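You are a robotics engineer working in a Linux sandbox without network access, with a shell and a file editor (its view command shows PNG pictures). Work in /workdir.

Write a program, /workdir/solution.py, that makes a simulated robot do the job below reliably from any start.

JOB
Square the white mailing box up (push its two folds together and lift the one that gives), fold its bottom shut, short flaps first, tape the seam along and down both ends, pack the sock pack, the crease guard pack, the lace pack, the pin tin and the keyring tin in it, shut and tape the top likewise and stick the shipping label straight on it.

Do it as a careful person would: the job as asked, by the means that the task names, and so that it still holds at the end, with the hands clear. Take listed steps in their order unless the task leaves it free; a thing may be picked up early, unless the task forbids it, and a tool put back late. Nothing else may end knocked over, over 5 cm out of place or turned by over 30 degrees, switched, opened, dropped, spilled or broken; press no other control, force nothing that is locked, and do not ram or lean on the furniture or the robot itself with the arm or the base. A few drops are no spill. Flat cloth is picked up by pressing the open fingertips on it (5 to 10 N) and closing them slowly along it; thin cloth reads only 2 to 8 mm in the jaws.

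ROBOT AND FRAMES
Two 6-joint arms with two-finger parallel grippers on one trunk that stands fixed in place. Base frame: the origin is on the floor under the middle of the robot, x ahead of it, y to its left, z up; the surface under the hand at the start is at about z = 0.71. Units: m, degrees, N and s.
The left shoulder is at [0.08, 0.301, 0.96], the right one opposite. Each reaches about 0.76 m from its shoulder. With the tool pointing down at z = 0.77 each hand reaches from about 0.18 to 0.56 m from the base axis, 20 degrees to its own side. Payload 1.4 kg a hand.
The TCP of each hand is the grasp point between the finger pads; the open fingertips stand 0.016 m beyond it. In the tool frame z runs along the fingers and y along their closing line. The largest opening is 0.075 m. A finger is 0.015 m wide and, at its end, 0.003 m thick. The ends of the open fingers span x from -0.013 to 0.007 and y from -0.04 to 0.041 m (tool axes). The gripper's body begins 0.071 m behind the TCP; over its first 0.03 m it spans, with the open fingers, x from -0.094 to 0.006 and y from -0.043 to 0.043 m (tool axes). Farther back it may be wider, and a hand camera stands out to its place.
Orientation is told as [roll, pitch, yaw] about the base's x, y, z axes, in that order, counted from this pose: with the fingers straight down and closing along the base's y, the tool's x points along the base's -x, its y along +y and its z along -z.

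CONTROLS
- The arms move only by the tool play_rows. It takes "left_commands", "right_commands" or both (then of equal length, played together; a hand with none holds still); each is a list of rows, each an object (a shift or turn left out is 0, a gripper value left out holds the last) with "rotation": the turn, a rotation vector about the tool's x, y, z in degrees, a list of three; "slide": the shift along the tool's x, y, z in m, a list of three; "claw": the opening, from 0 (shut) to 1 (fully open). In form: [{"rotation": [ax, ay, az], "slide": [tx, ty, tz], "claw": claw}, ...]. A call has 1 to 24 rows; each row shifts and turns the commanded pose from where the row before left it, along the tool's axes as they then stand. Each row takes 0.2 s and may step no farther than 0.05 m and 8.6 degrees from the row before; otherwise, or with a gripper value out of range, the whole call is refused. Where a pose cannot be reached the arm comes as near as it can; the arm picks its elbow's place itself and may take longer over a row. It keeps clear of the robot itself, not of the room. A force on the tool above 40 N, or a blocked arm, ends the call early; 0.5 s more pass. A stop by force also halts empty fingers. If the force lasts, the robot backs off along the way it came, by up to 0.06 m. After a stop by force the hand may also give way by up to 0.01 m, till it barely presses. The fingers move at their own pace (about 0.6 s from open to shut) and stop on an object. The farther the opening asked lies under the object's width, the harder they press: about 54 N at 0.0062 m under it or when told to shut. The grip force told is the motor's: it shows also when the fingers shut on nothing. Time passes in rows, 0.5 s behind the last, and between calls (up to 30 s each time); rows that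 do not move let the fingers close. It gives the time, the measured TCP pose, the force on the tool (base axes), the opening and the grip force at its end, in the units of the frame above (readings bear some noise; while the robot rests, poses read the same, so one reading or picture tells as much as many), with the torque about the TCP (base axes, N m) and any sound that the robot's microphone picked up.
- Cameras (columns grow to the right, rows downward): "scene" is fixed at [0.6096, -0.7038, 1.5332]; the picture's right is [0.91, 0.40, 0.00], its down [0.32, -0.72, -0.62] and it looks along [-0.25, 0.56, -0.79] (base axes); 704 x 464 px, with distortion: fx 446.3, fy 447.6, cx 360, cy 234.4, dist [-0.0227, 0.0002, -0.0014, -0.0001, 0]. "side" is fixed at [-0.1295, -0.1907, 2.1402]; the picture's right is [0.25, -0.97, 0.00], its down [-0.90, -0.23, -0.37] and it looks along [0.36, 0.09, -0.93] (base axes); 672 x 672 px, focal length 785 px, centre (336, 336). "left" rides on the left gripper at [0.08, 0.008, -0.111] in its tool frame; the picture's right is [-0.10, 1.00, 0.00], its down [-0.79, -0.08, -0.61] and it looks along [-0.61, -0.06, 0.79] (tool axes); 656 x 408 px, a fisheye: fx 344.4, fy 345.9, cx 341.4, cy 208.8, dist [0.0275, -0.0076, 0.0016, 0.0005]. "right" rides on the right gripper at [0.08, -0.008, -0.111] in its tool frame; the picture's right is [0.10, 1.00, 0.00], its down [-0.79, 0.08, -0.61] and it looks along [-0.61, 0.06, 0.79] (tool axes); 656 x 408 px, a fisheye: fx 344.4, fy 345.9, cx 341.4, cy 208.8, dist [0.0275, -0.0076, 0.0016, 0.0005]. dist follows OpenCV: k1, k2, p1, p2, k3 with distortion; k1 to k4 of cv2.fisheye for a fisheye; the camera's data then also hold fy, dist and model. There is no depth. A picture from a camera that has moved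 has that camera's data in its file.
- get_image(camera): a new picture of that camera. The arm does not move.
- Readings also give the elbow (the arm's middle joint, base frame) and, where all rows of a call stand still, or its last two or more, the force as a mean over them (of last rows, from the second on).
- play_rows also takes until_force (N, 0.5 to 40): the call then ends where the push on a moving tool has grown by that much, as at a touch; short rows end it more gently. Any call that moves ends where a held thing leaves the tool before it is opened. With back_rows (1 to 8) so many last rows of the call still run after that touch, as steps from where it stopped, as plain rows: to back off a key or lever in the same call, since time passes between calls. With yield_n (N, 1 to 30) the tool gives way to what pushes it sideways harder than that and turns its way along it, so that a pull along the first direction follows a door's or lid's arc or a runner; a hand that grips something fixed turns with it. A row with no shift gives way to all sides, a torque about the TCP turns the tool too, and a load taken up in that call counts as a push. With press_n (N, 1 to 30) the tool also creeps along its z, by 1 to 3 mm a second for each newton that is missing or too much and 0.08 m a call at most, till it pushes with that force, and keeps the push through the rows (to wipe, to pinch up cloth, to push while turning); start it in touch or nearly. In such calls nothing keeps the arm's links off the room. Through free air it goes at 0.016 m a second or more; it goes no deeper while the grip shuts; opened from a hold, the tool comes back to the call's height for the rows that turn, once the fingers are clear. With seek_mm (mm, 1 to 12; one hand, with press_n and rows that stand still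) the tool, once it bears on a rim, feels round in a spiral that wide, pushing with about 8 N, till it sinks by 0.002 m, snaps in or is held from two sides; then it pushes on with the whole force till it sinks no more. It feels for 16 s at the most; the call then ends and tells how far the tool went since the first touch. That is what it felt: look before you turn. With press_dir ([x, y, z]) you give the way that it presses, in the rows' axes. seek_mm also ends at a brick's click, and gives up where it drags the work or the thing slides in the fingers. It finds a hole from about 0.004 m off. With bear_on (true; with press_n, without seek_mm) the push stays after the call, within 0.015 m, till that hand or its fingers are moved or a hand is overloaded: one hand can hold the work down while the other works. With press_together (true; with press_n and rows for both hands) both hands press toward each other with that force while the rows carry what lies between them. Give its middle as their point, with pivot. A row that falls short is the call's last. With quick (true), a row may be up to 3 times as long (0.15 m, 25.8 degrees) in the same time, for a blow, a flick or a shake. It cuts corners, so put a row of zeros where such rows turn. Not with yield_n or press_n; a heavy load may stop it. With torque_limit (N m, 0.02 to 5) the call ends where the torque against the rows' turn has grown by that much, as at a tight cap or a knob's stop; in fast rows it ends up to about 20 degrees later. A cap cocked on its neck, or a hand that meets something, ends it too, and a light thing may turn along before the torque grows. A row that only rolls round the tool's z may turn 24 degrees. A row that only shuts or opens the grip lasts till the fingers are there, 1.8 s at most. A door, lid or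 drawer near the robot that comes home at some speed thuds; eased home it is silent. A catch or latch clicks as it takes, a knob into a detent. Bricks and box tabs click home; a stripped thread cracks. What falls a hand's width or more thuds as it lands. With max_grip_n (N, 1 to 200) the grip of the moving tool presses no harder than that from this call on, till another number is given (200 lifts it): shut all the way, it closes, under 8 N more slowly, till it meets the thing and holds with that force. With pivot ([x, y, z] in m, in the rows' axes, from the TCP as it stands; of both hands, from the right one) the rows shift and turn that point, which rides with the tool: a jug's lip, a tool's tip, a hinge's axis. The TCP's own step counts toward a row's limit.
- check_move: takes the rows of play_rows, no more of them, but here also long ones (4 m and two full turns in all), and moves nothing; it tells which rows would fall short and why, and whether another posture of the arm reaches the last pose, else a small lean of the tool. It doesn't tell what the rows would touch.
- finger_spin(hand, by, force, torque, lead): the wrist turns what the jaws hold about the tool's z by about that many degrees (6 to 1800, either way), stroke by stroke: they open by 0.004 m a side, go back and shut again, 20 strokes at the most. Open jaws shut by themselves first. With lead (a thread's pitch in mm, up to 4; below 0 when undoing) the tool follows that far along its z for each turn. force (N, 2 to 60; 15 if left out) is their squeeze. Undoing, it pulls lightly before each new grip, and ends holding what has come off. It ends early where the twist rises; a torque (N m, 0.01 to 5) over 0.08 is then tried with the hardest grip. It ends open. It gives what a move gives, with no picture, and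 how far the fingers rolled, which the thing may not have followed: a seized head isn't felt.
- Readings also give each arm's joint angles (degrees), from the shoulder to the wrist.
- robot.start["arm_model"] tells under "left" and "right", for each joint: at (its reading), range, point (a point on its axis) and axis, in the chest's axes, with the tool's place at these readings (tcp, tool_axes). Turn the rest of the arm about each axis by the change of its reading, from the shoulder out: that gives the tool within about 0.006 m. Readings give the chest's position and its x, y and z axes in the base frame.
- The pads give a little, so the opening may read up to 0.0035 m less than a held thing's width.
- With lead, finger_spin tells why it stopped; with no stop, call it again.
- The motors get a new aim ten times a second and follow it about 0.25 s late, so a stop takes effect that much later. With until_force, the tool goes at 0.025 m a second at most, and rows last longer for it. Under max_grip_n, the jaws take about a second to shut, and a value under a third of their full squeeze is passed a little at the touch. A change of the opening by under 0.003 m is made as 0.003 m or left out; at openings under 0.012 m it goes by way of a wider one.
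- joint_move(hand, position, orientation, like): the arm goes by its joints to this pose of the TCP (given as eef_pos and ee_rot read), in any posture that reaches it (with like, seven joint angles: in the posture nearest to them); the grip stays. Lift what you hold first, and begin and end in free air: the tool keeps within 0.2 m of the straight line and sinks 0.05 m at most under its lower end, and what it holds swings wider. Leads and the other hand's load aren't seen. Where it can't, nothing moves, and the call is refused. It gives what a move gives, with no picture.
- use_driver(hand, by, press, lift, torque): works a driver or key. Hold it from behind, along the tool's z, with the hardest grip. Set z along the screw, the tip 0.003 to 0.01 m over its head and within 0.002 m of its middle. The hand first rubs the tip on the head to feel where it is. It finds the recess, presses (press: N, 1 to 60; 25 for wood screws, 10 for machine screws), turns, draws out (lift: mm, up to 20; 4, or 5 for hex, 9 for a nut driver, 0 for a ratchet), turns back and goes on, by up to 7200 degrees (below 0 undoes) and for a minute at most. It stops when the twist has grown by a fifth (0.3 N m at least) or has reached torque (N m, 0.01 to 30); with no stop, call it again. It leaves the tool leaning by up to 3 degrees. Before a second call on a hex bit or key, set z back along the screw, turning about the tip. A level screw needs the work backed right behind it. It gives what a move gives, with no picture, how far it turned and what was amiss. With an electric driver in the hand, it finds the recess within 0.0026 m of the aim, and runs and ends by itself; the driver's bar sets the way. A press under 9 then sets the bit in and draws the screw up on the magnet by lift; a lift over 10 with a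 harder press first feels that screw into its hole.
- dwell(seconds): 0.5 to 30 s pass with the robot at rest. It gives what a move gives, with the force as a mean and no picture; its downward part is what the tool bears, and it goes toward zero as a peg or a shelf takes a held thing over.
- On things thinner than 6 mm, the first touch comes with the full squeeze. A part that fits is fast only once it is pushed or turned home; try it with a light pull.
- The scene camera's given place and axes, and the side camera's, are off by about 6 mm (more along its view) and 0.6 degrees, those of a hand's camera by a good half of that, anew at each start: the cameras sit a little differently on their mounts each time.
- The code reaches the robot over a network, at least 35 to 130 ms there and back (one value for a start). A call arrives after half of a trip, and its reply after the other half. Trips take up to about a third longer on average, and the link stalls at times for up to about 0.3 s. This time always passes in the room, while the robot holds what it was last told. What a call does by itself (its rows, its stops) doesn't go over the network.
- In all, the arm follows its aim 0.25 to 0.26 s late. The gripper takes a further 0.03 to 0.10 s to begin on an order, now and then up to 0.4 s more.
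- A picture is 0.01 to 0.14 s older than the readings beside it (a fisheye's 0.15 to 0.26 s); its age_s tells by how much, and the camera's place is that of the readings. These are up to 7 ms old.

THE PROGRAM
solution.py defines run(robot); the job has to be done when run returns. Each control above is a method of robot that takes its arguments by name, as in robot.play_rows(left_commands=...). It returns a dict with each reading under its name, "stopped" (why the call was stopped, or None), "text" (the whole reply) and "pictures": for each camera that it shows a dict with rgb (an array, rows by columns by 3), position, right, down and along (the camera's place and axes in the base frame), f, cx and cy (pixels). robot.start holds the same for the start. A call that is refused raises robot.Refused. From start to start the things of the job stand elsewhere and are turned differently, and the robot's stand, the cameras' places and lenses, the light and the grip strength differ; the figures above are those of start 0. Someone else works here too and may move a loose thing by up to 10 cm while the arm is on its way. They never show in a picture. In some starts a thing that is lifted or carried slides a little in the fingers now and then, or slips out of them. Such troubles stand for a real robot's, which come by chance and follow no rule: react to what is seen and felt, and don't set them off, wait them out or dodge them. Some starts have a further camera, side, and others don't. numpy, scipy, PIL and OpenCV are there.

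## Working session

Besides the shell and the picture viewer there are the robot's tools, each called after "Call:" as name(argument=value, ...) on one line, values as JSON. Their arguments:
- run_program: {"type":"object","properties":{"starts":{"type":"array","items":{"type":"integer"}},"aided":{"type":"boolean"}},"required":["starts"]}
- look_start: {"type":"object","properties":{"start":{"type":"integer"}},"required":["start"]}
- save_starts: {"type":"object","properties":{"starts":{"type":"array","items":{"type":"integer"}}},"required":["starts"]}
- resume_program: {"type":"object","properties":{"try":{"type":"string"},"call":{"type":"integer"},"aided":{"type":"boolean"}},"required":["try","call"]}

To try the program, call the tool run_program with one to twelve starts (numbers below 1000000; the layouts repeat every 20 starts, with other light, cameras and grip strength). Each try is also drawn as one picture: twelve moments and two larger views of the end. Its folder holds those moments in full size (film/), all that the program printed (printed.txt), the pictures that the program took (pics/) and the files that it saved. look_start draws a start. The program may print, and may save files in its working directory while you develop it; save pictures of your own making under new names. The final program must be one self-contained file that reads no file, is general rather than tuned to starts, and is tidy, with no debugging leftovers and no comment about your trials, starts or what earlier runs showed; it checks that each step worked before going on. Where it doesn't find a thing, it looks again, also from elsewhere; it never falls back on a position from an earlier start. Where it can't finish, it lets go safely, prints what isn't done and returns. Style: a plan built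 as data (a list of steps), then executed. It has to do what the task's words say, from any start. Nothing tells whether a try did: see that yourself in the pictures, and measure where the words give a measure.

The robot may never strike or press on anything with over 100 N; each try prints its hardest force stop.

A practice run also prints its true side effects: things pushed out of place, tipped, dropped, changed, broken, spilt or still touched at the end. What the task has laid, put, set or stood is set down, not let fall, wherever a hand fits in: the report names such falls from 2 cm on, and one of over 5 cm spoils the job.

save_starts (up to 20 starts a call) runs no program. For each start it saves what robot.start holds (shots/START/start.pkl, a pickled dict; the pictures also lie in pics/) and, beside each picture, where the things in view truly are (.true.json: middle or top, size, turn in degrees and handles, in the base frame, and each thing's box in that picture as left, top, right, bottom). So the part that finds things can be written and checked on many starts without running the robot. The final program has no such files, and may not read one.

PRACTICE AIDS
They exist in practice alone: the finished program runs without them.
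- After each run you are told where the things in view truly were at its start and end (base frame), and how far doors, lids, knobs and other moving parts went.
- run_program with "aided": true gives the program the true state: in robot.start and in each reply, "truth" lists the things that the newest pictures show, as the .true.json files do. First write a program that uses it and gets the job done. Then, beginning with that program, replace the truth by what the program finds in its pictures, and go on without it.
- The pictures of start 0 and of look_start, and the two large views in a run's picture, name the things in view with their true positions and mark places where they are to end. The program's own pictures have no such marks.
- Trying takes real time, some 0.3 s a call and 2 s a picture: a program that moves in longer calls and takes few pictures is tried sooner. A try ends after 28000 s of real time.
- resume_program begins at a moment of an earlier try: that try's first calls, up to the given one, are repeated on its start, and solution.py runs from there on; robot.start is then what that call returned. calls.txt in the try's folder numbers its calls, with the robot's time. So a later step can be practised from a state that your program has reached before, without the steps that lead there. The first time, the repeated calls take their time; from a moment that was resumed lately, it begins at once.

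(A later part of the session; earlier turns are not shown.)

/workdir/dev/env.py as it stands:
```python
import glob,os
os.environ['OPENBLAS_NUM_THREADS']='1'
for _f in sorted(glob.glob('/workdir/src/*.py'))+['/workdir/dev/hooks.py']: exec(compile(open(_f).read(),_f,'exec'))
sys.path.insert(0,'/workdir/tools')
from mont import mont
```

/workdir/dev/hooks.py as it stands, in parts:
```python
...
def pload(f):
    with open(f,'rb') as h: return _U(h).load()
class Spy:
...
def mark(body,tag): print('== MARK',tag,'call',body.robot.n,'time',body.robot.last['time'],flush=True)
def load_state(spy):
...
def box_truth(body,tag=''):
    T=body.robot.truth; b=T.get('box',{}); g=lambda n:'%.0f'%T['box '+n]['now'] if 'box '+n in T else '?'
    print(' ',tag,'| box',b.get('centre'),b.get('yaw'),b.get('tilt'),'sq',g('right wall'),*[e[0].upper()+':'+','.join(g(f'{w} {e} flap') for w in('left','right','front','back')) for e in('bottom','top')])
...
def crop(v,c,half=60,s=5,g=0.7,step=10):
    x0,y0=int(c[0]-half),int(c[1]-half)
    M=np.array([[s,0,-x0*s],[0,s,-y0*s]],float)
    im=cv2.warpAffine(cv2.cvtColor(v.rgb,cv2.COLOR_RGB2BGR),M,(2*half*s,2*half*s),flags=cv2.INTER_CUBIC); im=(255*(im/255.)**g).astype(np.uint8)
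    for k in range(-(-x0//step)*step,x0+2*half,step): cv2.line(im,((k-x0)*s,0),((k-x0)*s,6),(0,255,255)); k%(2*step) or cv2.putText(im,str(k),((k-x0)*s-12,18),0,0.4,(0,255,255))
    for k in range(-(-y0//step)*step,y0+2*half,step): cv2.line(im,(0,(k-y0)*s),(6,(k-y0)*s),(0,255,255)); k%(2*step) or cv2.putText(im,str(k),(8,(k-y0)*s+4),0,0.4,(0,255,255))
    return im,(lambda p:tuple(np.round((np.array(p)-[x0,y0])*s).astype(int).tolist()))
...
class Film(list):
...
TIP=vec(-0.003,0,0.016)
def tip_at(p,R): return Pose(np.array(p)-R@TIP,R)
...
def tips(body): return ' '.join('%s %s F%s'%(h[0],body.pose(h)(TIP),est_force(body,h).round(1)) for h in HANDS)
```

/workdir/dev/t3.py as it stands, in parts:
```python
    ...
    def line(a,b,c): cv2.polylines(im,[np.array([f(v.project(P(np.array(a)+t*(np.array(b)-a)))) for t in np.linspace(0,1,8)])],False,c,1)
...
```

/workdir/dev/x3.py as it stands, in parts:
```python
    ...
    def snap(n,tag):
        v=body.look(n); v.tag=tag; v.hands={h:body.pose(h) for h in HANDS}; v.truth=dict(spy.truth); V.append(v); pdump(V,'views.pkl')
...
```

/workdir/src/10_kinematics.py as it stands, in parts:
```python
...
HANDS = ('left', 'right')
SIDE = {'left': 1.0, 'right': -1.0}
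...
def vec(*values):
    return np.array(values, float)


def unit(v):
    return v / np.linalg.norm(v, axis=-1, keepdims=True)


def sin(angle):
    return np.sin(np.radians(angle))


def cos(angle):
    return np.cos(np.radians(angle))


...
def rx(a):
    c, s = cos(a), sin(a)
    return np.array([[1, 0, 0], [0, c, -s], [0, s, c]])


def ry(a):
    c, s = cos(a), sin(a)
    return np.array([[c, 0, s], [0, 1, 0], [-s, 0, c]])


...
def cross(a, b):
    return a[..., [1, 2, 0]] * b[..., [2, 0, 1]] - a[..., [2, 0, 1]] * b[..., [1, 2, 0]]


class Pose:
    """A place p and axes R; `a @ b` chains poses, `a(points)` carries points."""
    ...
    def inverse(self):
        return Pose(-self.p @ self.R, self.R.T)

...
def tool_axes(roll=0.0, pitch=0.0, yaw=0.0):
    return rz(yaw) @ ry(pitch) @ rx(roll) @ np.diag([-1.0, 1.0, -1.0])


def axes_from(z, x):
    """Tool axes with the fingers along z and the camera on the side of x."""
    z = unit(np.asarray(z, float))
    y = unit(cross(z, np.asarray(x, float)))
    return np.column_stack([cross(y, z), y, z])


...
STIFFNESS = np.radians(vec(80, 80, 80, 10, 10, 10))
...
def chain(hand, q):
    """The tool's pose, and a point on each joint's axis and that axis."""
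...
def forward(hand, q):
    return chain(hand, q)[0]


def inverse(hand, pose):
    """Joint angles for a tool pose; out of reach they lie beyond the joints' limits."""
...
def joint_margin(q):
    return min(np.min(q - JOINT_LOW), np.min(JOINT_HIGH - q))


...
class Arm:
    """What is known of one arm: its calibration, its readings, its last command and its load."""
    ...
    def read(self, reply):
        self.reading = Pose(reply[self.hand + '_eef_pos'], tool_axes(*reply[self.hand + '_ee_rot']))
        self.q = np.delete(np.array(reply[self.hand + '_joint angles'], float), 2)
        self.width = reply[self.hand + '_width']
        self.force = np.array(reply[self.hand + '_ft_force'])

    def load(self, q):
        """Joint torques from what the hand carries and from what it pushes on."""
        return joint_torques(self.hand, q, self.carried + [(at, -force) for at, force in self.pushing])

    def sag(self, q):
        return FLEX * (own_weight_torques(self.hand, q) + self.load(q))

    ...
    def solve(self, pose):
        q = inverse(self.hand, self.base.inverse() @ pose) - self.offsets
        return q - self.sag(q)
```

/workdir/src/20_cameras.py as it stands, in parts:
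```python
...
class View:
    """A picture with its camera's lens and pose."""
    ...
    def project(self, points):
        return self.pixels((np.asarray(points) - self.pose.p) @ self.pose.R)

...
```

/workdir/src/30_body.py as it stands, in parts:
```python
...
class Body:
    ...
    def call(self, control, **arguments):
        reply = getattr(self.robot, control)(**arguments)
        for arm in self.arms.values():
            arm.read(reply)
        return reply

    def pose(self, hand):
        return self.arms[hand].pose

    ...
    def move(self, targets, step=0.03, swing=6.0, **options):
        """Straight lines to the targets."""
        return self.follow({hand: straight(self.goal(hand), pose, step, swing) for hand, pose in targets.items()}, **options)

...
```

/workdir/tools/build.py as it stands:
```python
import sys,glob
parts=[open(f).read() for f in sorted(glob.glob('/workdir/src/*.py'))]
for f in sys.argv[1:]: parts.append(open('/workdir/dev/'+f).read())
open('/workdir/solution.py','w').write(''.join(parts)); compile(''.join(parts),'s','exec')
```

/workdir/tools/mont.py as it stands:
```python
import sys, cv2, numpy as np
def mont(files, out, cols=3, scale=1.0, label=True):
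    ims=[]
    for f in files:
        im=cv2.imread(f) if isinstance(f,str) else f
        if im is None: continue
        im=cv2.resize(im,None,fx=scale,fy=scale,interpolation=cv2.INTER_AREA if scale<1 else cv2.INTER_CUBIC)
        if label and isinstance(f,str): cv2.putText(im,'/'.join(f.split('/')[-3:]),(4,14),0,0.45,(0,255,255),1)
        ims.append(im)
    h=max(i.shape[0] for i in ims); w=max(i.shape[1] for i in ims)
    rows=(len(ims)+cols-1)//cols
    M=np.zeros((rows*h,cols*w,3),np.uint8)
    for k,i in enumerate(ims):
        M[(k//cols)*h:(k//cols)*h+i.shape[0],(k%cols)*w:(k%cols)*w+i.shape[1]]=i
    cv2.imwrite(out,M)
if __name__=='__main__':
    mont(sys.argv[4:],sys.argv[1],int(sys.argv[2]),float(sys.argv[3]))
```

View /workdir/start0/pics/000_scene.png

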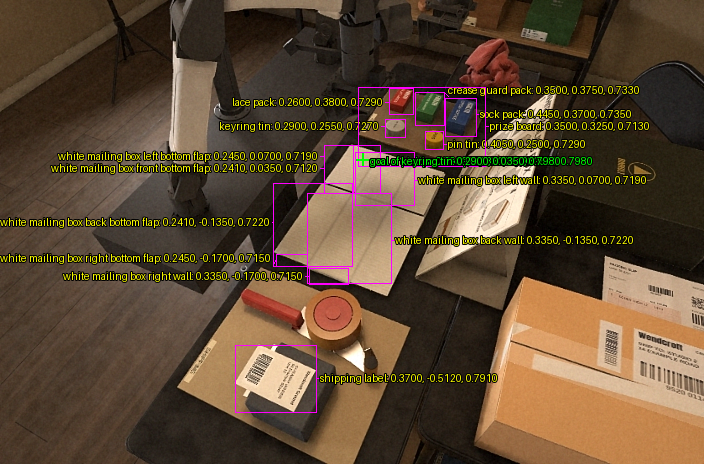

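View /workdir/start0/pics/000_side.png

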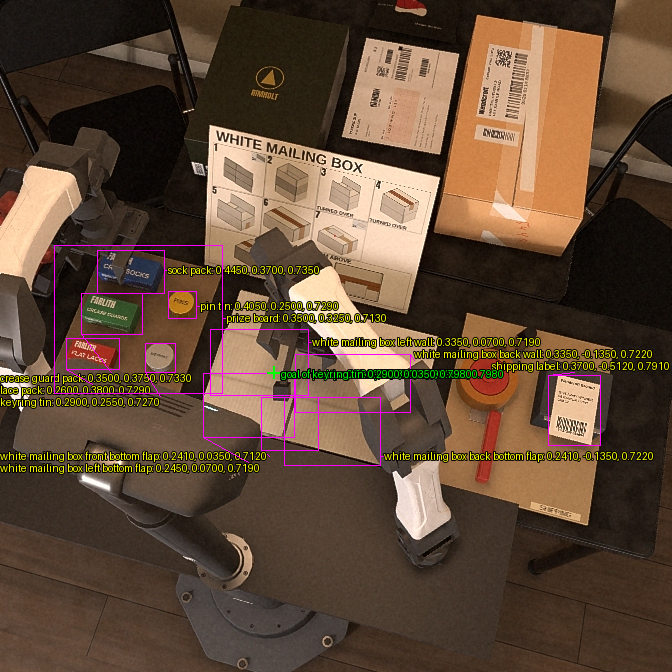

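```bash
cd /workdir; cat tools/v tools/p; ls runs runs/015*; cat runs/015*/printed.txt | head -40; python3 -c "
import json
for t in json.load(open('shots/0/pics/000_scene.true.json')): print(t)" 2>/dev/null | head -40; ls shots/0 shots/0/pics
```

```text
#!/usr/bin/env python3
# tools/v cols scale idx... : montage of the latest run's saved views (views.pkl)
exec(open('/workdir/dev/env.py').read())
d=os.environ.get('R') or sorted(glob.glob('/workdir/runs/*'))[-1]
V=pload(d+'/views.pkl'); idx=[int(i) for i in sys.argv[3:]] or range(len(V)); ims=[]
for i in idx:
    im=cv2.cvtColor(V[i].rgb,cv2.COLOR_RGB2BGR); g=float(os.environ.get('G',1)); im=(255*(im/255.)**g).astype(np.uint8)
    if V[i].name in('scene','side'): im=cv2.resize(im,None,fx=408/im.shape[0],fy=408/im.shape[0],interpolation=cv2.INTER_AREA)
    cv2.putText(im,'%d %s %s'%(i,V[i].name,getattr(V[i],'tag','')),(4,18),0,0.6,(0,255,255),2); ims.append(im)
mont(ims,'/workdir/view/a.png',int(sys.argv[1]),float(sys.argv[2])); print(len(V))
#!/bin/bash
# print latest run's output
d=$(ls -d /workdir/runs/*|tail -1); n=$(basename $d | cut -d_ -f1)
for x in /workdir/runs/${n}_*; do echo "# $x"; cut -c1-${W:-230} $x/printed.txt; done
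runs:
002_start0
003_start0
003_start11
003_start17
004_start0
005_start0
006_start0
007_start0
008_start0
009_start0
010_start0
011_start0
012_start0
013_start0
014_start0
015_start0

runs/015_start0:
calls.txt
film
film.png
pics
printed.txt
solution.py
views.pkl
== RESUMED 49
  12 [0.2, 14.1, -4.3] [-0.5, -13.6, -0.8] l [0.324 0.158 0.711] F[  0.2 -12.    2.2] r [ 0.328 -0.258  0.744] F[ 0.6 12.7  4.2] | box [0.336, 0.035, 0.721] -90.0 4 sq 2 B:0,-0,?,? T:0,-0,?,?
[ 11.9  37.7 126.3  10.5  63.1  15.3] [  7.4  29.1 123.8  27.2  86.6   5.5] 81.7
  20 [-0.6, 21.6, 2.8] [0.0, -20.6, 0.4] l [0.324 0.157 0.711] F[ 1.7 -7.1 13.3] r [ 0.328 -0.257  0.744] F[ 0.9 11.9  7. ] | box [0.336, 0.036, 0.721] -90.0 4 sq 2 B:0,-0,?,? T:0,-0,?,?
[ 13.4  37.1 126.2  10.9  65.9  17.5] [  9.2  29.1 123.7  27.4  89.3   7. ] 85.2
  30 [-0.4, 29.9, 11.9] [-1.1, -27.4, 5.3] l [0.324 0.154 0.709] F[ 7.   2.4 46.6] r [ 0.324 -0.254  0.75 ] F[ -1.7   7.9 -18. ] | box [0.335, 0.034, 0.712] -90.0 0 sq 15 B:0,-0,?,? T:0,-0,?,?
[ 17.7  36.6 124.5  13.5  73.3  22.2] [ 14.   29.1 122.4  30.5  96.4  12. ] 88.8
  30 [-1.6, 33.0, 13.4] [-2.2, -29.7, 6.8] l [0.324 0.154 0.709] F[ 8.7  3.4 55.2] r [ 0.324 -0.254  0.752] F[ -3.6   5.1 -32.2] | box [0.335, 0.034, 0.712] -90.0 0 sq 15 B:0,-0,?,? T:0,-0,?,?
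[ 18.9  36.6 123.8  14.6  75.5  23.5] [ 15.4  29.5 121.7  31.6  98.7  13.4] 92.4
  30 [-0.9, 32.8, 12.8] [-3.2, -30.0, 7.5] l [0.323 0.154 0.709] F[ 8.9  3.5 55.9] r [ 0.324 -0.254  0.752] F[ -3.7   5.1 -32.8] | box [0.335, 0.034, 0.712] -90.0 0 sq 15 B:0,-0,?,? T:0,-0,?,?
time_s
things
shots/0:
pics
start.pkl

shots/0/pics:
000_left.json
000_left.png
000_left.true.json
000_right.json
000_right.png
000_right.true.json
000_scene.json
000_scene.png
000_scene.true.json
000_side.json
000_side.png
000_side.true.json
```

```bash
cd /workdir
python3 - <<'E'
import json,glob,numpy as np
for s in range(20):
    T={}
    for f in glob.glob(f'shots/{s}/pics/*.true.json'):
        for t in json.load(open(f))['things']: T[t['name'].replace('white mailing ','')]=t
    if s==0:
        for k,t in T.items(): print(k,{a:b for a,b in t.items() if a not in('name','box')})
    g=lambda n:(lambda t:'%.3f %.3f %4.0f'%(*(t.get('centre') or t.get('top'))[:2],t.get('yaw',0)))(T[n]) if n in T else '        ?        '
    print('%2d'%s,'box',g('box'),'| gun',g('red tape gun'),'| lab',g('shipping label'),'| prize',g('prize board'),'| side',len(glob.glob(f'shots/{s}/pics/*side.png')))
E
```

```text
box {'centre': [0.335, 0.035, 0.712], 'size': [0.24, 0.101, 0.004], 'yaw': -90.0, 'tilt': 0, 'foot_top_z': [0.71, 0.713]}
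sock pack {'centre': [0.445, 0.37, 0.735], 'size': [0.115, 0.052, 0.038], 'yaw': -90.0, 'tilt': 0, 'foot_top_z': [0.716, 0.754]}
box inside {'top': [0.29, 0.035, 0.798], 'size': [0.228, 0.158], 'yaw': -90.0}
crease guard pack {'centre': [0.35, 0.375, 0.733], 'size': [0.1, 0.05, 0.034], 'yaw': -90.0, 'tilt': 0, 'foot_top_z': [0.716, 0.75]}
lace pack {'centre': [0.26, 0.38, 0.729], 'size': [0.085, 0.042, 0.026], 'yaw': -90.0, 'tilt': 0, 'foot_top_z': [0.716, 0.742]}
pin tin {'centre': [0.405, 0.25, 0.729], 'size': [0.05, 0.05, 0.026], 'yaw': -90.0, 'tilt': 0, 'foot_top_z': [0.716, 0.742]}
keyring tin {'centre': [0.29, 0.255, 0.727], 'size': [0.054, 0.054, 0.022], 'yaw': -90.0, 'tilt': 0, 'foot_top_z': [0.716, 0.738]}
shipping label {'centre': [0.37, -0.512, 0.791], 'size': [0.076, 0.114, 0.0], 'yaw': -90.0, 'tilt': 0, 'foot_top_z': [0.79, 0.792]}
prize board {'centre': [0.35, 0.325, 0.713], 'size': [0.25, 0.3, 0.006], 'yaw': -90.0, 'tilt': 0, 'foot_top_z': [0.71, 0.716]}
box back bottom flap {'centre': [0.241, -0.135, 0.722], 'handles': [[0.206, -0.174, 0.722]], 'moves': 'turns', 'axis': [0.0, -1.0, 0.0], 'pivot': [0.284, -0.135, 0.722], 'now': 0.0, 'shut_open': [90.0, 0.0]}
box front bottom flap {'centre': [0.241, 0.035, 0.712], 'handles': [[0.206, 0.074, 0.712]], 'moves': 'turns', 'axis': [0.0, 1.0, 0.0], 'pivot': [0.284, 0.035, 0.712], 'now': 0.0, 'shut_open': [90.0, 0.0]}
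box left bottom flap {'centre': [0.245, 0.07, 0.719], 'handles': [[0.21, 0.043, 0.72]], 'moves': 'turns', 'axis': [0.0, -1.0, 0.03], 'pivot': [0.288, 0.07, 0.719], 'now': 0.0, 'shut_open': [90.0, 0.0]}
box back wall {'centre': [0.335, -0.135, 0.722], 'moves': 'turns', 'axis': [-1.0, 0.0, 0.0], 'pivot': [0.335, -0.255, 0.72], 'now': 178.0, 'shut_open': [90.0, 0.0]}
box left wall {'centre': [0.335, 0.07, 0.719], 'moves': 'turns', 'axis': [-1.0, 0.0, 0.0], 'pivot': [0.335, -0.015, 0.72], 'now': 2.0, 'shut_open': [90.0, 0.0]}
box right bottom flap {'centre': [0.245, -0.17, 0.715], 'handles': [[0.21, -0.143, 0.714]], 'moves': 'turns', 'axis': [0.0, 1.0, -0.03], 'pivot': [0.288, -0.17, 0.715], 'now': -0.0, 'shut_open': [90.0, 0.0]}
box right wall {'centre': [0.335, -0.17, 0.715], 'moves': 'turns', 'axis': [-1.0, 0.0, 0.0], 'pivot': [0.335, -0.085, 0.713], 'now': 2.0, 'shut_open': [90.0, 0.0]}
 0 box 0.335 0.035  -90 | gun         ?         | lab 0.370 -0.512  -90 | prize 0.350 0.325  -90 | side 1
 1 box 0.339 -0.001 -105 | gun         ?         | lab 0.363 -0.593  -88 | prize 0.334 0.289  -93 | side 1
 2 box 0.308 0.094  -96 | gun         ?         | lab 0.370 -0.462  -90 | prize         ?         | side 1
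 3 box 0.485 -0.015  -90 | gun         ?         | lab 0.520 -0.562  -90 | prize 0.475 0.312   95 | side 1
 4 box 0.319 0.042  -88 | gun         ?         | lab 0.382 -0.465  -88 | prize 0.350 0.375  -90 | side 1
 5 box 0.338 -0.109  -89 | gun         ?         | lab 0.377 -0.627  -92 | prize 0.350 0.225  -90 | side 1
 6 box 0.389 0.144  -84 | gun         ?         | lab 0.483 -0.506  -90 | prize 0.419 0.427  -94 | side 1
 7 box 0.465 -0.110  -87 | gun 0.502 -0.473    0 | lab 0.510 -0.620  -90 | prize         ?         | side 1
 8 box 0.338 0.072  -81 | gun         ?         | lab 0.370 -0.507  -86 | prize         ?         | side 1
 9 box 0.442 0.037 -102 | gun 0.474 -0.332   -4 | lab 0.470 -0.479  -94 | prize 0.418 0.390   -3 | side 1
10 box 0.381 -0.056  -95 | gun         ?         | lab 0.425 -0.643  -92 | prize         ?         | side 1
11 box 0.458 0.039  -82 | gun         ?         | lab 0.537 -0.521  -83 | prize         ?         | side 1
12 box 0.231 0.140  -80 | gun         ?         | lab 0.311 -0.440  -90 | prize 0.300 0.425  -90 | side 1
13 box 0.365 -0.097  -89 | gun         ?         | lab 0.382 -0.624  -85 | prize 0.337 0.229  -86 | side 1
14 box 0.294 0.008  -96 | gun         ?         | lab 0.361 -0.589  -89 | prize 0.350 0.275  -90 | side 1
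15 box 0.433 -0.039 -100 | gun         ?         | lab 0.467 -0.559  -96 | prize         ?         | side 1
16 box 0.335 0.085  -90 | gun 0.363 -0.315    0 | lab 0.370 -0.462  -90 | prize 0.350 0.375  -90 | side 1
17 box 0.481 0.078  -84 | gun 0.531 -0.318   -5 | lab 0.524 -0.465  -95 | prize 0.500 0.375  -90 | side 1
18 box 0.385 0.135  -90 | gun         ?         | lab 0.420 -0.412  -90 | prize 0.400 0.425  -90 | side 1
19 box 0.385 0.135  -90 | gun         ?         | lab 0.420 -0.412  -90 | prize         ?         | side 1
```

```bash
cd /workdir; python3 - <<'E'
s=open('src/10_kinematics.py').read()
s=s.replace("""        self.force = np.array(reply[self.hand + '_ft_force'])
""","""        self.force = np.array(reply[self.hand + '_ft_force'])
        self.torque = np.array(reply[self.hand + '_ft_torque'])

    def felt_command(self):
        \"\"\"The motor angles that are being asked for, reckoned from the torques that the motors give.\"\"\"
        tool, points, axes = chain(self.hand, self.q)
        return self.q - (cross(axes, tool.p - points) @ self.force + axes @ self.torque) / STIFFNESS
""")
open('src/10_kinematics.py','w').write(s)
E
cat > dev/x6.py <<'E'
def recover(body,hands=HANDS):
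    for h in hands:
        a=body.arms[h]; q=a.felt_command(); a.aim=forward(h,q)
def run(robot):
    spy=Spy(robot); body,extra=load_state(spy); snap=Film(body); L,R=body.arms['left'],body.arms['right']
    x=0.325; snap('scene')
    def chk(tag):
        print('  chk',tag,*['%s %s'%(h[0],(a.felt_command()-inverse(h,a.aim)).round(2)) for h,a in body.arms.items()])
    def go(h,F,tl,tr,rest=1):
        l=vec(x,0.158,0.712); p=l+vec(0,-np.sqrt(0.418**2-h*h),h); d=unit(l-p)
        L.pushing=[(TIP,-F*d[1]*Y)]; R.pushing=[(TIP,F*d)]
        body.move({'left':tip_at(l,tool_axes(-tl,0,0)),'right':tip_at(p,tool_axes(tr,0,0))},step=0.006,swing=2,rest=rest); chk(F)
    go(0,6,25,0); go(0.03,6,25,0); go(0.03,12,25,0,3)
    for n,k in ((28,15),(13,10)):
        r=body.call('play_rows',left_commands=[{}]*k,right_commands=[{}]*k,press_n=n,press_together=True)
        box_truth(body,'%d %s %s %s'%(n,r['left_ft_force'],r['right_ft_force'],tips(body)))
    r=body.call('dwell',seconds=0.5); recover(body); mark(body,'opened')
    def go(th,F,down=0):
        yl=np.interp(th,(0,20,80),(0.156,0.156,0.08)); l=vec(x,yl,0.712)
        p=l+vec(0,-0.246-0.17*cos(th),0.170*sin(th)); d=unit(l-p)
        L.pushing=[(TIP,-F*d[1]*Y-1*Z)]; R.pushing=[(TIP,F*d-down*Z)]
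        body.move({'left':tip_at(l,tool_axes(-np.interp(th,(20,90),(25,55)),0,0)),'right':tip_at(p,tool_axes(-np.interp(th,(30,110),(0,15)),0,0))},step=0.008,swing=2,rest=1); box_truth(body,'th %d F %.0f %s'%(th,F,tips(body)))
    for th,F in ((15,13),(25,10),(40,7),(60,5),(80,4),(90,3),(105,3),(118,3)):
        go(th,F)
        if th in(40,90): snap('scene')
    snap('scene'); go(100,0); go(80,0); chk('end')
    snap('scene'); mark(body,'squared')
E
python3 tools/build.py hooks.py x6.py
```

```text
(no output)
```

Call:
resume_program(try="010_start0", call=49, aided=true)

```text
start 0: the program ran to its end; ended at 104 s after 21 calls; force stops 0; side effects: prize carton left is still touched; prize carton back is still touched; picture: runs/016_start0/film.png
truly, at the start (base frame, m): white mailing box middle [0.335, 0.035, 0.712], turned -90.0 degrees; sock pack middle [0.445, 0.37, 0.735], turned -90.0 degrees; white mailing box inside top [0.29, 0.035, 0.798], turned -90.0 degrees; crease guard pack middle [0.35, 0.375, 0.733], turned -90.0 degrees; lace pack middle [0.26, 0.38, 0.729], turned -90.0 degrees; pin tin middle [0.405, 0.25, 0.729], turned -90.0 degrees; keyring tin middle [0.29, 0.255, 0.727], turned -90.0 degrees; shipping label middle [0.37, -0.512, 0.791], turned -90.0 degrees; prize board middle [0.35, 0.325, 0.713], turned -90.0 degrees; white mailing box back bottom flap middle [0.241, -0.135, 0.722], turned to 0.0 degrees (shut 90.0, open 0.0); white mailing box front bottom flap middle [0.241, 0.035, 0.712], turned to 0.0 degrees (shut 90.0, open 0.0); white mailing box left bottom flap middle [0.245, 0.07, 0.719], turned to 0.0 degrees (shut 90.0, open 0.0); white mailing box back wall middle [0.335, -0.135, 0.722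], turned to 178.0 degrees (shut 90.0, open 0.0); white mailing box left wall middle [0.335, 0.07, 0.719], turned to 2.0 degrees (shut 90.0, open 0.0); white mailing box right bottom flap middle [0.245, -0.17, 0.715], turned to -0.0 degrees (shut 90.0, open 0.0); white mailing box right wall middle [0.335, -0.17, 0.715], turned to 2.0 degrees (shut 90.0, open 0.0)
truly, at the end (base frame, m): white mailing box middle [0.329, -0.046, 0.712], turned -89.0 degrees; sock pack middle [0.445, 0.37, 0.735], turned -90.0 degrees; white mailing box inside top [0.285, -0.046, 0.798], turned -89.0 degrees; crease guard pack middle [0.35, 0.375, 0.733], turned -90.0 degrees; lace pack middle [0.26, 0.38, 0.729], turned -90.0 degrees; pin tin middle [0.405, 0.25, 0.729], turned -90.0 degrees; keyring tin middle [0.29, 0.255, 0.727], turned -90.0 degrees; shipping label middle [0.37, -0.512, 0.791], turned -90.0 degrees; white mailing box left wall middle [0.328, 0.062, 0.798], turned to 80.3 degrees (shut 90.0, open 0.0); white mailing box right wall middle [0.331, -0.182, 0.797], turned to 80.3 degrees (shut 90.0, open 0.0); white mailing box left bottom flap middle [0.238, 0.061, 0.798], turned to -0.0 degrees (shut 90.0, open 0.0); white mailing box back wall middle [0.33, -0.074, 0.883], turned to 99.7 degrees (shut 90.0, open 0.0); white mailing box right bottom flap middle [0.241, -0.182, 0.797], turned to -0.0 degrees (shut 90.0, open 0.0); white mailing box left top flap middle [0.418, 0.063, 0.798], turned to 0.5 degrees (shut 90.0, open 0.0); white mailing box right top flap middle [0.421, -0.181, 0.797], turned to -0.0 degrees (shut 90.0, open 0.0); white mailing box back bottom flap middle [0.236, -0.075, 0.883], turned to -0.0 degrees (shut 90.0, open 0.0)
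truly, parts that move: white mailing box back bottom flap turns from 90 (shut) to 0 (open) degrees: 0 at the start, 0 to 0 on the way, -0 at the end; white mailing box front bottom flap turns from 90 (shut) to 0 (open) degrees: 0 at the start, 0 to 0 on the way, 0 at the end; white mailing box left bottom flap turns from 90 (shut) to 0 (open) degrees: 0 at the start, 0 to 0 on the way, -0 at the end; white mailing box back wall turns from 90 (shut) to 0 (open) degrees: 178 at the start, 59.6 to 178 on the way, 99.7 at the end; white mailing box left wall turns from 90 (shut) to 0 (open) degrees: 2 at the start, 2 to 120.4 on the way, 80.3 at the end; white mailing box right bottom flap turns from 90 (shut) to 0 (open) degrees: -0 at the start, -0 to -0 on the way, -0 at the end; white mailing box right wall turns from 90 (shut) to 0 (open) degrees: 2 at the start, 2 to 120.4 on the way, 80.3 at the end; white mailing box right top flap turns from 90 (shut) to 0 (open) degrees: -0 at the start, -0 to -0 on the way, -0 at the end
== RESUMED 49
  chk 6 l [-0.14  0.74  0.56  0.4  -3.39  0.53] r [-0.22 -0.83 -0.32 -4.06  0.79  0.05]
  chk 6 l [-0.11  0.85  0.67  0.25 -2.46  0.21] r [-0.44  0.47  0.34 -1.23  0.1   0.1 ]
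  chk 12 l [-0.07  0.45  0.31 -0.64 -1.41  0.37] r [-0.1   0.82  0.47 -0.62 -0.12  0.42]
  28 [-0.9, 28.0, 9.9] [-1.1, -25.6, 3.8] l [0.323 0.155 0.709] F[ 5.5  1.  38.4] r [ 0.324 -0.255  0.747] F[-0.5  9.6 -7.3] | box [0.334, 0.034, 0.712] -90.0 0 sq 14 B:-0,-0,?,? T:-0,-0,?,?
  13 [0.0, 15.7, 0.7] [0.2, -16.0, 1.2] l [0.323 0.157 0.709] F[ 5.  -0.7 35.1] r [ 0.324 -0.256  0.748] F[ 0.6 10.7 -1.9] | box [0.335, 0.035, 0.712] -90.0 0 sq 14 B:-0,-0,?,? T:-0,-0,?,?
== MARK opened call 56 time 85.7
  th 15 F 13 l [0.331 0.157 0.716] F[  0.9 -13.4   1.2] r [ 0.326 -0.253  0.76 ] F[ 0.6 13.7  1.4] | box [0.341, 0.034, 0.715] -91.0 2 sq 20 B:-0,-0,?,? T:-0,-0,?,?
  th 25 F 10 l [0.331 0.147 0.711] F[  0.2 -10.4  -1.1] r [ 0.327 -0.251  0.786] F[ 0.1 10.7 -0.4] | box [0.34, 0.025, 0.713] -91.0 1 sq 28 B:-0,-0,?,? T:-0,-0,?,?
  th 40 F 7 l [0.322 0.13  0.71 ] F[-0.2 -8.4 -2.9] r [ 0.328 -0.241  0.824] F[-0.3  6.5 -2.1] | box [0.337, 0.008, 0.712] -90.0 0 sq 44 B:-0,-0,?,-0 T:-0,-0,?,?
  th 60 F 5 l [0.32  0.103 0.711] F[-0.2 -4.5 -1.7] r [ 0.328 -0.219  0.861] F[-0.3  3.9 -1.4] | box [0.334, -0.019, 0.713] -89.0 1 sq 65 B:-0,-0,?,-0 T:-0,-0,?,?
  th 80 F 4 l [0.32  0.075 0.712] F[-0.3 -0.9 -0.6] r [ 0.327 -0.187  0.881] F[-0.7  2.3 -2.8] | box [0.333, -0.046, 0.714] -89.0 1 sq 86 B:-0,-0,?,-0 T:-0,-0,?,?
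  th 90 F 3 l [0.316 0.073 0.71 ] F[-0.4  4.9  1.8] r [ 0.327 -0.161  0.884] F[-0.8  2.  -1.9] | box [0.331, -0.048, 0.715] -89.0 1 sq 94 B:-0,-0,?,-0 T:-0,-0,?,?
  th 105 F 3 l [0.316 0.073 0.711] F[-0.4  4.5  1.2] r [ 0.327 -0.115  0.879] F[-0.8  1.4 -2.4] | box [0.331, -0.048, 0.718] -89.0 2 sq 110 B:-0,-0,?,-0 T:-0,-0,?,?
  th 118 F 3 l [0.317 0.074 0.712] F[-0.7  3.3  0.2] r [ 0.324 -0.083  0.866] F[-0.7  1.6 -2.8] | box [0.33, -0.046, 0.716] -90.0 1 sq 120 B:-0,-0,?,-0 T:0,-0,?,?
  th 100 F 0 l [0.317 0.075 0.711] F[-0.9  4.9 -0.8] r [ 0.323 -0.137  0.883] F[0.7 0.7 0.3] | box [0.33, -0.046, 0.713] -90.0 1 sq 101 B:-0,-0,?,-0 T:0,-0,?,?
  th 80 F 0 l [0.315 0.078 0.712] F[-1.4  0.8 -4.7] r [ 0.323 -0.196  0.883] F[ 0.4  1.1 -0.2] | box [0.329, -0.046, 0.712] -89.0 0 sq 80 B:-0,-0,?,-0 T:0,-0,?,?
  chk end l [ 0.08  1.67  0.72 -1.31 -7.3   2.58] r [-0.93  0.62  0.34  5.79 -1.5  -1.39]
== MARK squared call 70 time 104.3
```

```bash
cd /workdir; tools/v 3 0.7 1 2 3 4
```

```text
5
```

View /workdir/view/a.png

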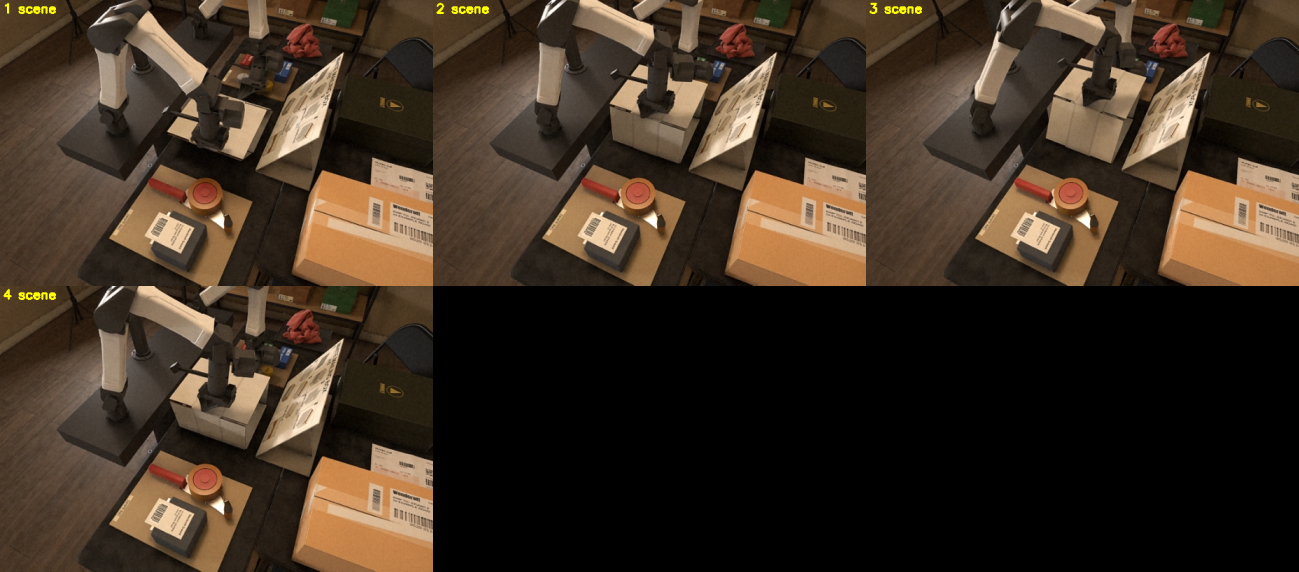

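```bash
cd /workdir
cat > dev/b1.py <<'E'
exec(open('/workdir/dev/env.py').read())
ims=[]
for s,cam,h in ((0,'side','right'),(0,'scene','right'),(3,'scene','right'),(7,'side','right'),(9,'scene','right'),(17,'side','right')):
    st=pickle.load(open(f'/workdir/shots/{s}/start.pkl','rb')); v=View(cam,st['pictures'][cam]); a=Arm(h,st); tool,pts,ax=chain(h,a.q)
    im,f=crop(v,v.project(pts[4]),half=110,s=2,g=0.5,step=1000)
    P=[f(v.project(p)) for p in list(pts)+[tool.p]]
    for p,q in zip(P,P[1:]): cv2.line(im,p,q,(0,255,0))
    for p,x in zip(pts[2:],ax[2:]): cv2.line(im,f(v.project(p-0.05*x)),f(v.project(p+0.05*x)),(0,0,255))
    ims.append(im)
mont(ims,'/workdir/view/a.png',3,1.0)
E
python3 dev/b1.py
```

```text
(no output)
```

View /workdir/view/a.png

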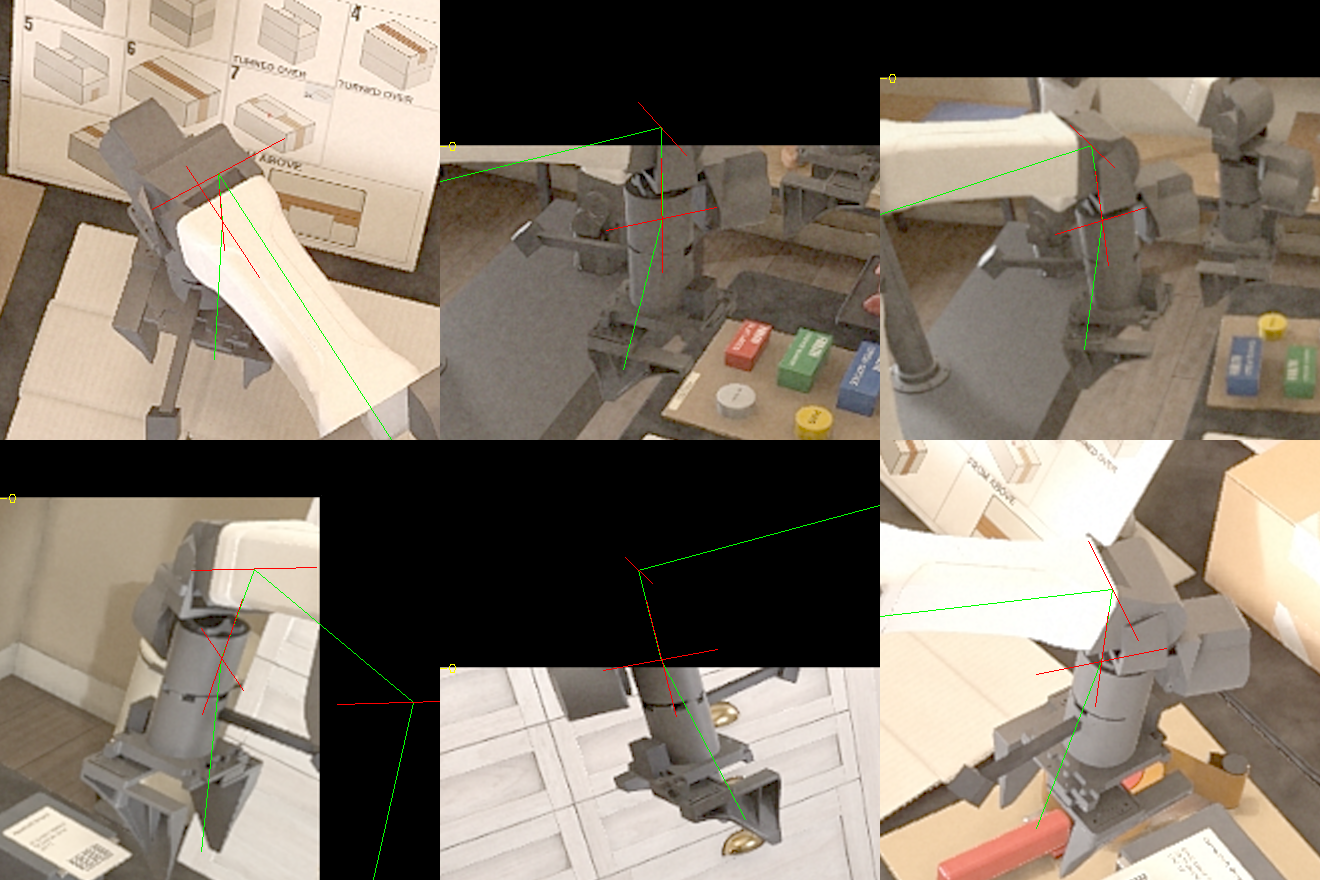

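```bash
cd /workdir; cat > src/40_room.py <<'E'


# ---------------------------------------------------------------- shapes of the box, the arms and the room

CARD = 0.0035
LENGTH, WIDTH, HEIGHT, FLAP = 0.24, 0.17, 0.101, 0.085
SHORT_SIDES, LONG_SIDES = ((1, 0), (-1, 0)), ((0, 1), (0, -1))


class Block:
    def __init__(self, pose, size):
        self.pose, self.half = pose, np.array(size, float) / 2

    def moved(self, pose):
        return Block(pose @ self.pose, 2 * self.half)


def block_between(low, high):
    return Block(Pose((np.array(low) + high) / 2), np.array(high) - low)


def distances(blocks, points):
    """Signed distance of each point from the nearest block."""
    if not blocks:
        return np.full(len(points), 1.0)
    centres, axes, halves = (np.array(v) for v in zip(*((b.pose.p, b.pose.R, b.half) for b in blocks)))
    beyond = np.abs((points[None] - centres[:, None]) @ axes) - halves[:, None]
    return np.min(np.linalg.norm(np.maximum(beyond, 0), axis=2) + np.minimum(beyond.max(axis=2), 0), axis=0)


class Box:
    """The mailing box. Its pose has x along the length and z from the bottom to the top, through the middle.

    A side is (±1, 0) for a short wall and (0, ±1) for a long one; an end is -1 for the bottom and 1 for the top.
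    `corner` is the angle between the walls, and a flap's angle is 0 when it is straight and 90 when it is shut."""

    def __init__(self, pose, corner=90.0):
        self.pose, self.corner = pose, corner
        self.flaps = {(side, end): 0.0 for side in SHORT_SIDES + LONG_SIDES for end in (-1, 1)}

    def at(self, pose):
        other = Box(pose, self.corner)
        other.flaps = dict(self.flaps)
        return other

    def wall(self, side):
        """The middle of a wall's inner face, with x along the wall and y outward; its length and its height."""
        across = vec(cos(self.corner), sin(self.corner), 0)
        along = across * side[0] if side[0] else -X * side[1]
        centre = side[0] * LENGTH / 2 * X + side[1] * WIDTH / 2 * across
        frame = Pose(centre, np.column_stack([-along, cross(Z, -along), Z]))
        return self.pose @ frame, WIDTH if side[0] else LENGTH, HEIGHT - 2 * CARD * abs(side[0])

    def flap(self, side, end, angle=None):
        """The middle of a flap's crease, with x along the crease, y outward and z toward the flap's edge."""
        frame, _, height = self.wall(side)
        angle = self.flaps[side, end] if angle is None else angle
        return frame @ Pose(end * height / 2 * Z, ry(90 - 90 * end) @ rx(angle))

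    def blocks(self):
        out = []
        for side in SHORT_SIDES + LONG_SIDES:
            frame, length, height = self.wall(side)
            out.append(Block(frame @ Pose(CARD / 2 * Y), (length, CARD, height)))
            out += [Block(self.flap(side, end) @ Pose((0, CARD / 2, FLAP / 2)), (length, CARD, FLAP)) for end in (-1, 1)]
        return out


ROBOT_BLOCKS = [block_between((-0.2, -0.38, 0.76), (0.165, 0.38, 0.87)), block_between((-0.2, -0.08, 0.7), (0.08, 0.08, 1.7))]
# Balls that fill the hand, as x, y, z in the tool's axes and a radius; a finger's y counts from its pad.
FINGER_BALLS = np.array([(-0.009, 0.001, 0.012, 0.004), (0.003, 0.001, 0.012, 0.004), (-0.014, 0.005, -0.006, 0.006),
                         (0.002, 0.005, -0.006, 0.006), (-0.027, 0.01, -0.03, 0.01), (-0.002, 0.01, -0.03, 0.01),
                         (-0.073, 0.017, -0.06, 0.014), (-0.04, 0.017, -0.06, 0.014), (-0.006, 0.017, -0.06, 0.014)])
HAND_BALLS = np.array([(x, y, -0.085, 0.016) for x in (-0.08, -0.044, -0.008) for y in (-0.03, 0.03)]
                      + [(-0.044, 0, z, 0.033) for z in (-0.11, -0.14, -0.175)] + [(0.025, 0, -0.11, 0.012), (0.08, 0, -0.111, 0.023)])
TIP_BALLS = 8


def arm_balls(arm, q, width):
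    """Centres and radii of balls that fill an arm from the elbow on. The first ones are the fingertips."""
    tool, points, axes = chain(arm.hand, q + arm.offsets)
    fingers = np.repeat(FINGER_BALLS + (0, width / 2, 0, 0), 2, axis=0)
    fingers[::2, 1] *= -1
    hand = np.vstack([fingers, HAND_BALLS])
    links = [points[4] + 0.066 * SIDE[arm.hand] * axes[4], (points[3] + points[4]) / 2, *np.linspace(points[3], points[2], 6)]
    return arm.base(np.vstack([tool(hand[:, :3]), links])), np.concatenate([hand[:, 3], [0.04, 0.04], np.full(6, 0.046)])


def between_balls(a, b):
    return np.min(np.linalg.norm(a[0][:, None] - b[0], axis=2) - a[1][:, None] - b[1])


def touching(point, inward, R, width=0.0):
    """The tool pose whose fingertips, centred on a point of a surface, just touch that surface."""
    corners = np.array([(x, y, 0.016) for x in (-0.013, 0.007) for y in (-width / 2 - 0.003, width / 2 + 0.003)]) @ R.T
    middle = corners.mean(axis=0)
    return Pose(point - middle - inward * np.max((corners - middle) @ inward), R)
E
cat >> dev/hooks.py <<'E'
def room0():
    card=Block(Pose((0.50,0.03,0.71),ry(32))@Pose((0.05,0,0.15)),(0.1,0.42,0.3))
    return [block_between((0.16,-1,0.6),(1,1,0.71)),card,block_between((0.2,0.2,0.7),(0.5,0.45,0.716)),block_between((0.23,0.225,0.7),(0.48,0.43,0.755)),
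        block_between((0.2,-0.585,0.7),(0.55,-0.295,0.716)),block_between((0.345,-0.41,0.7),(0.455,-0.30,0.772)),block_between((0.21,-0.395,0.7),(0.52,-0.37,0.765)),block_between((0.33,-0.565,0.7),(0.45,-0.46,0.792))]+ROBOT_BLOCKS
def truth_box(spy):
    T=spy.truth; c=lambda n:vec(*T[n]['centre'])
    u=unit(c('box left wall')-c('box right wall')); m=(c('box left wall')+c('box right wall'))/2
    v=c('box back wall')-m; v=unit(v-u*(v@u)); R=np.column_stack([u,v,cross(u,v)])
    return Box(Pose(m,R),180-T['box right wall']['now'] if 0 else T['box right wall']['now'])
E
cat > dev/b2.py <<'E'
exec(open('/workdir/dev/env.py').read())
body=pload(glob.glob('/workdir/state/*_t64.pkl')[0])[0]
def clamp_axes(n,d,alpha,cam):
    z=cos(alpha)*n+sin(alpha)*d
    return axes_from(z,cam*n)
room=room0()
for cx,cy in ((0.335,0),(0.485,0)):
  rm=[b.moved(Pose((cx-0.335,0,0))) for b in room[:-2]]+ROBOT_BLOCKS
  for name,R0,z0,z1,sgn in (('lying->bottom up',np.column_stack([Y,Z,X]),0.7985,0.8455,1),('bottom up->lying',np.column_stack([Y,X,-Z]),0.8455,0.7985,1),('lying->top up',np.column_stack([Y,-Z,-X]),0.7985,0.764,1)):
    res=[]
    for alpha in (10,20,30,40,50):
      for cam in (1,-1):
        for phi in range(-180,180,15):
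            jm,cl,cb=99,9,9
            for t,z in ((0,z0),(0,0.885),(30,0.885),(60,0.885),(90,0.885),(90,z1)):
                box=Box(Pose((cx,cy,z),ry(sgn*t)@R0)); h='left'; n=-Y
                d=ry(sgn*t)@vec(sin(phi),0,-cos(phi)); P=touching(box.pose.p-n*0.1235,n,clamp_axes(n,d,alpha,cam),0.05)
                q=body.arms[h].solve(P); jm=min(jm,joint_margin(q))
                if jm<0: break
                c,r=arm_balls(body.arms[h],q,0.05); cl=min(cl,np.min(distances(rm,c)-r)); cb=min(cb,np.min((distances(box.blocks(),c)-r)[TIP_BALLS:]))
            if jm>0: res.append((round(min(jm/15,cl/0.02,cb/0.01),2),alpha,cam,phi,round(jm),round(cl,3),round(cb,3)))
    print(cx,name); [print('   ',*r) for r in sorted(res)[::-1][:6]]
E
python3 dev/b2.py
```

```text
0.335 lying->bottom up
    0.19 30 -1 45 3 0.017 0.022
    0.05 50 1 45 1 0.011 0.011
    -0.08 20 -1 45 7 -0.002 0.028
    -0.09 40 1 45 6 -0.002 0.031
    -0.71 30 1 45 10 -0.014 0.034
    -0.76 20 1 60 6 -0.015 0.036
0.335 bottom up->lying
    0.19 40 1 60 3 0.007 0.031
    0.19 30 -1 45 3 0.017 0.022
    0.05 50 1 45 1 0.012 0.01
    -0.04 40 1 45 6 -0.001 0.031
    -0.06 20 -1 45 7 -0.001 0.028
    -0.43 30 1 60 9 -0.009 0.034
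0.335 lying->top up
    -0.86 30 -1 45 3 -0.017 0.022
    -1.09 40 1 45 6 -0.022 0.031
    -1.11 50 1 45 1 -0.022 0.011
    -1.79 20 -1 45 7 -0.036 0.028
    -1.86 30 1 45 10 -0.037 0.034
    -2.33 10 1 45 4 -0.047 0.037
0.485 lying->bottom up
    0.27 10 -1 75 4 0.008 0.033
    0.01 10 1 90 3 0.0 0.037
    -0.4 40 1 75 2 -0.008 0.028
    -0.56 20 1 75 15 -0.011 0.036
    -0.59 10 1 75 5 -0.012 0.037
    -0.63 30 1 75 8 -0.013 0.034
0.485 bottom up->lying
    0.6 40 1 75 9 0.019 0.031
    0.29 50 1 75 4 0.036 0.026
    0.08 30 1 75 14 0.002 0.034
    0.03 30 -1 75 0 0.016 0.022
    -0.44 20 -1 75 5 -0.009 0.028
    -0.61 20 1 75 15 -0.012 0.036
0.485 lying->top up
    -0.79 40 1 75 2 -0.016 0.028
    -1.29 30 1 75 8 -0.026 0.034
    -1.67 10 -1 75 4 -0.033 0.033
    -1.94 20 1 75 15 -0.039 0.036
    -2.13 20 1 60 4 -0.043 0.036
    -2.3 10 1 90 3 -0.046 0.037
```

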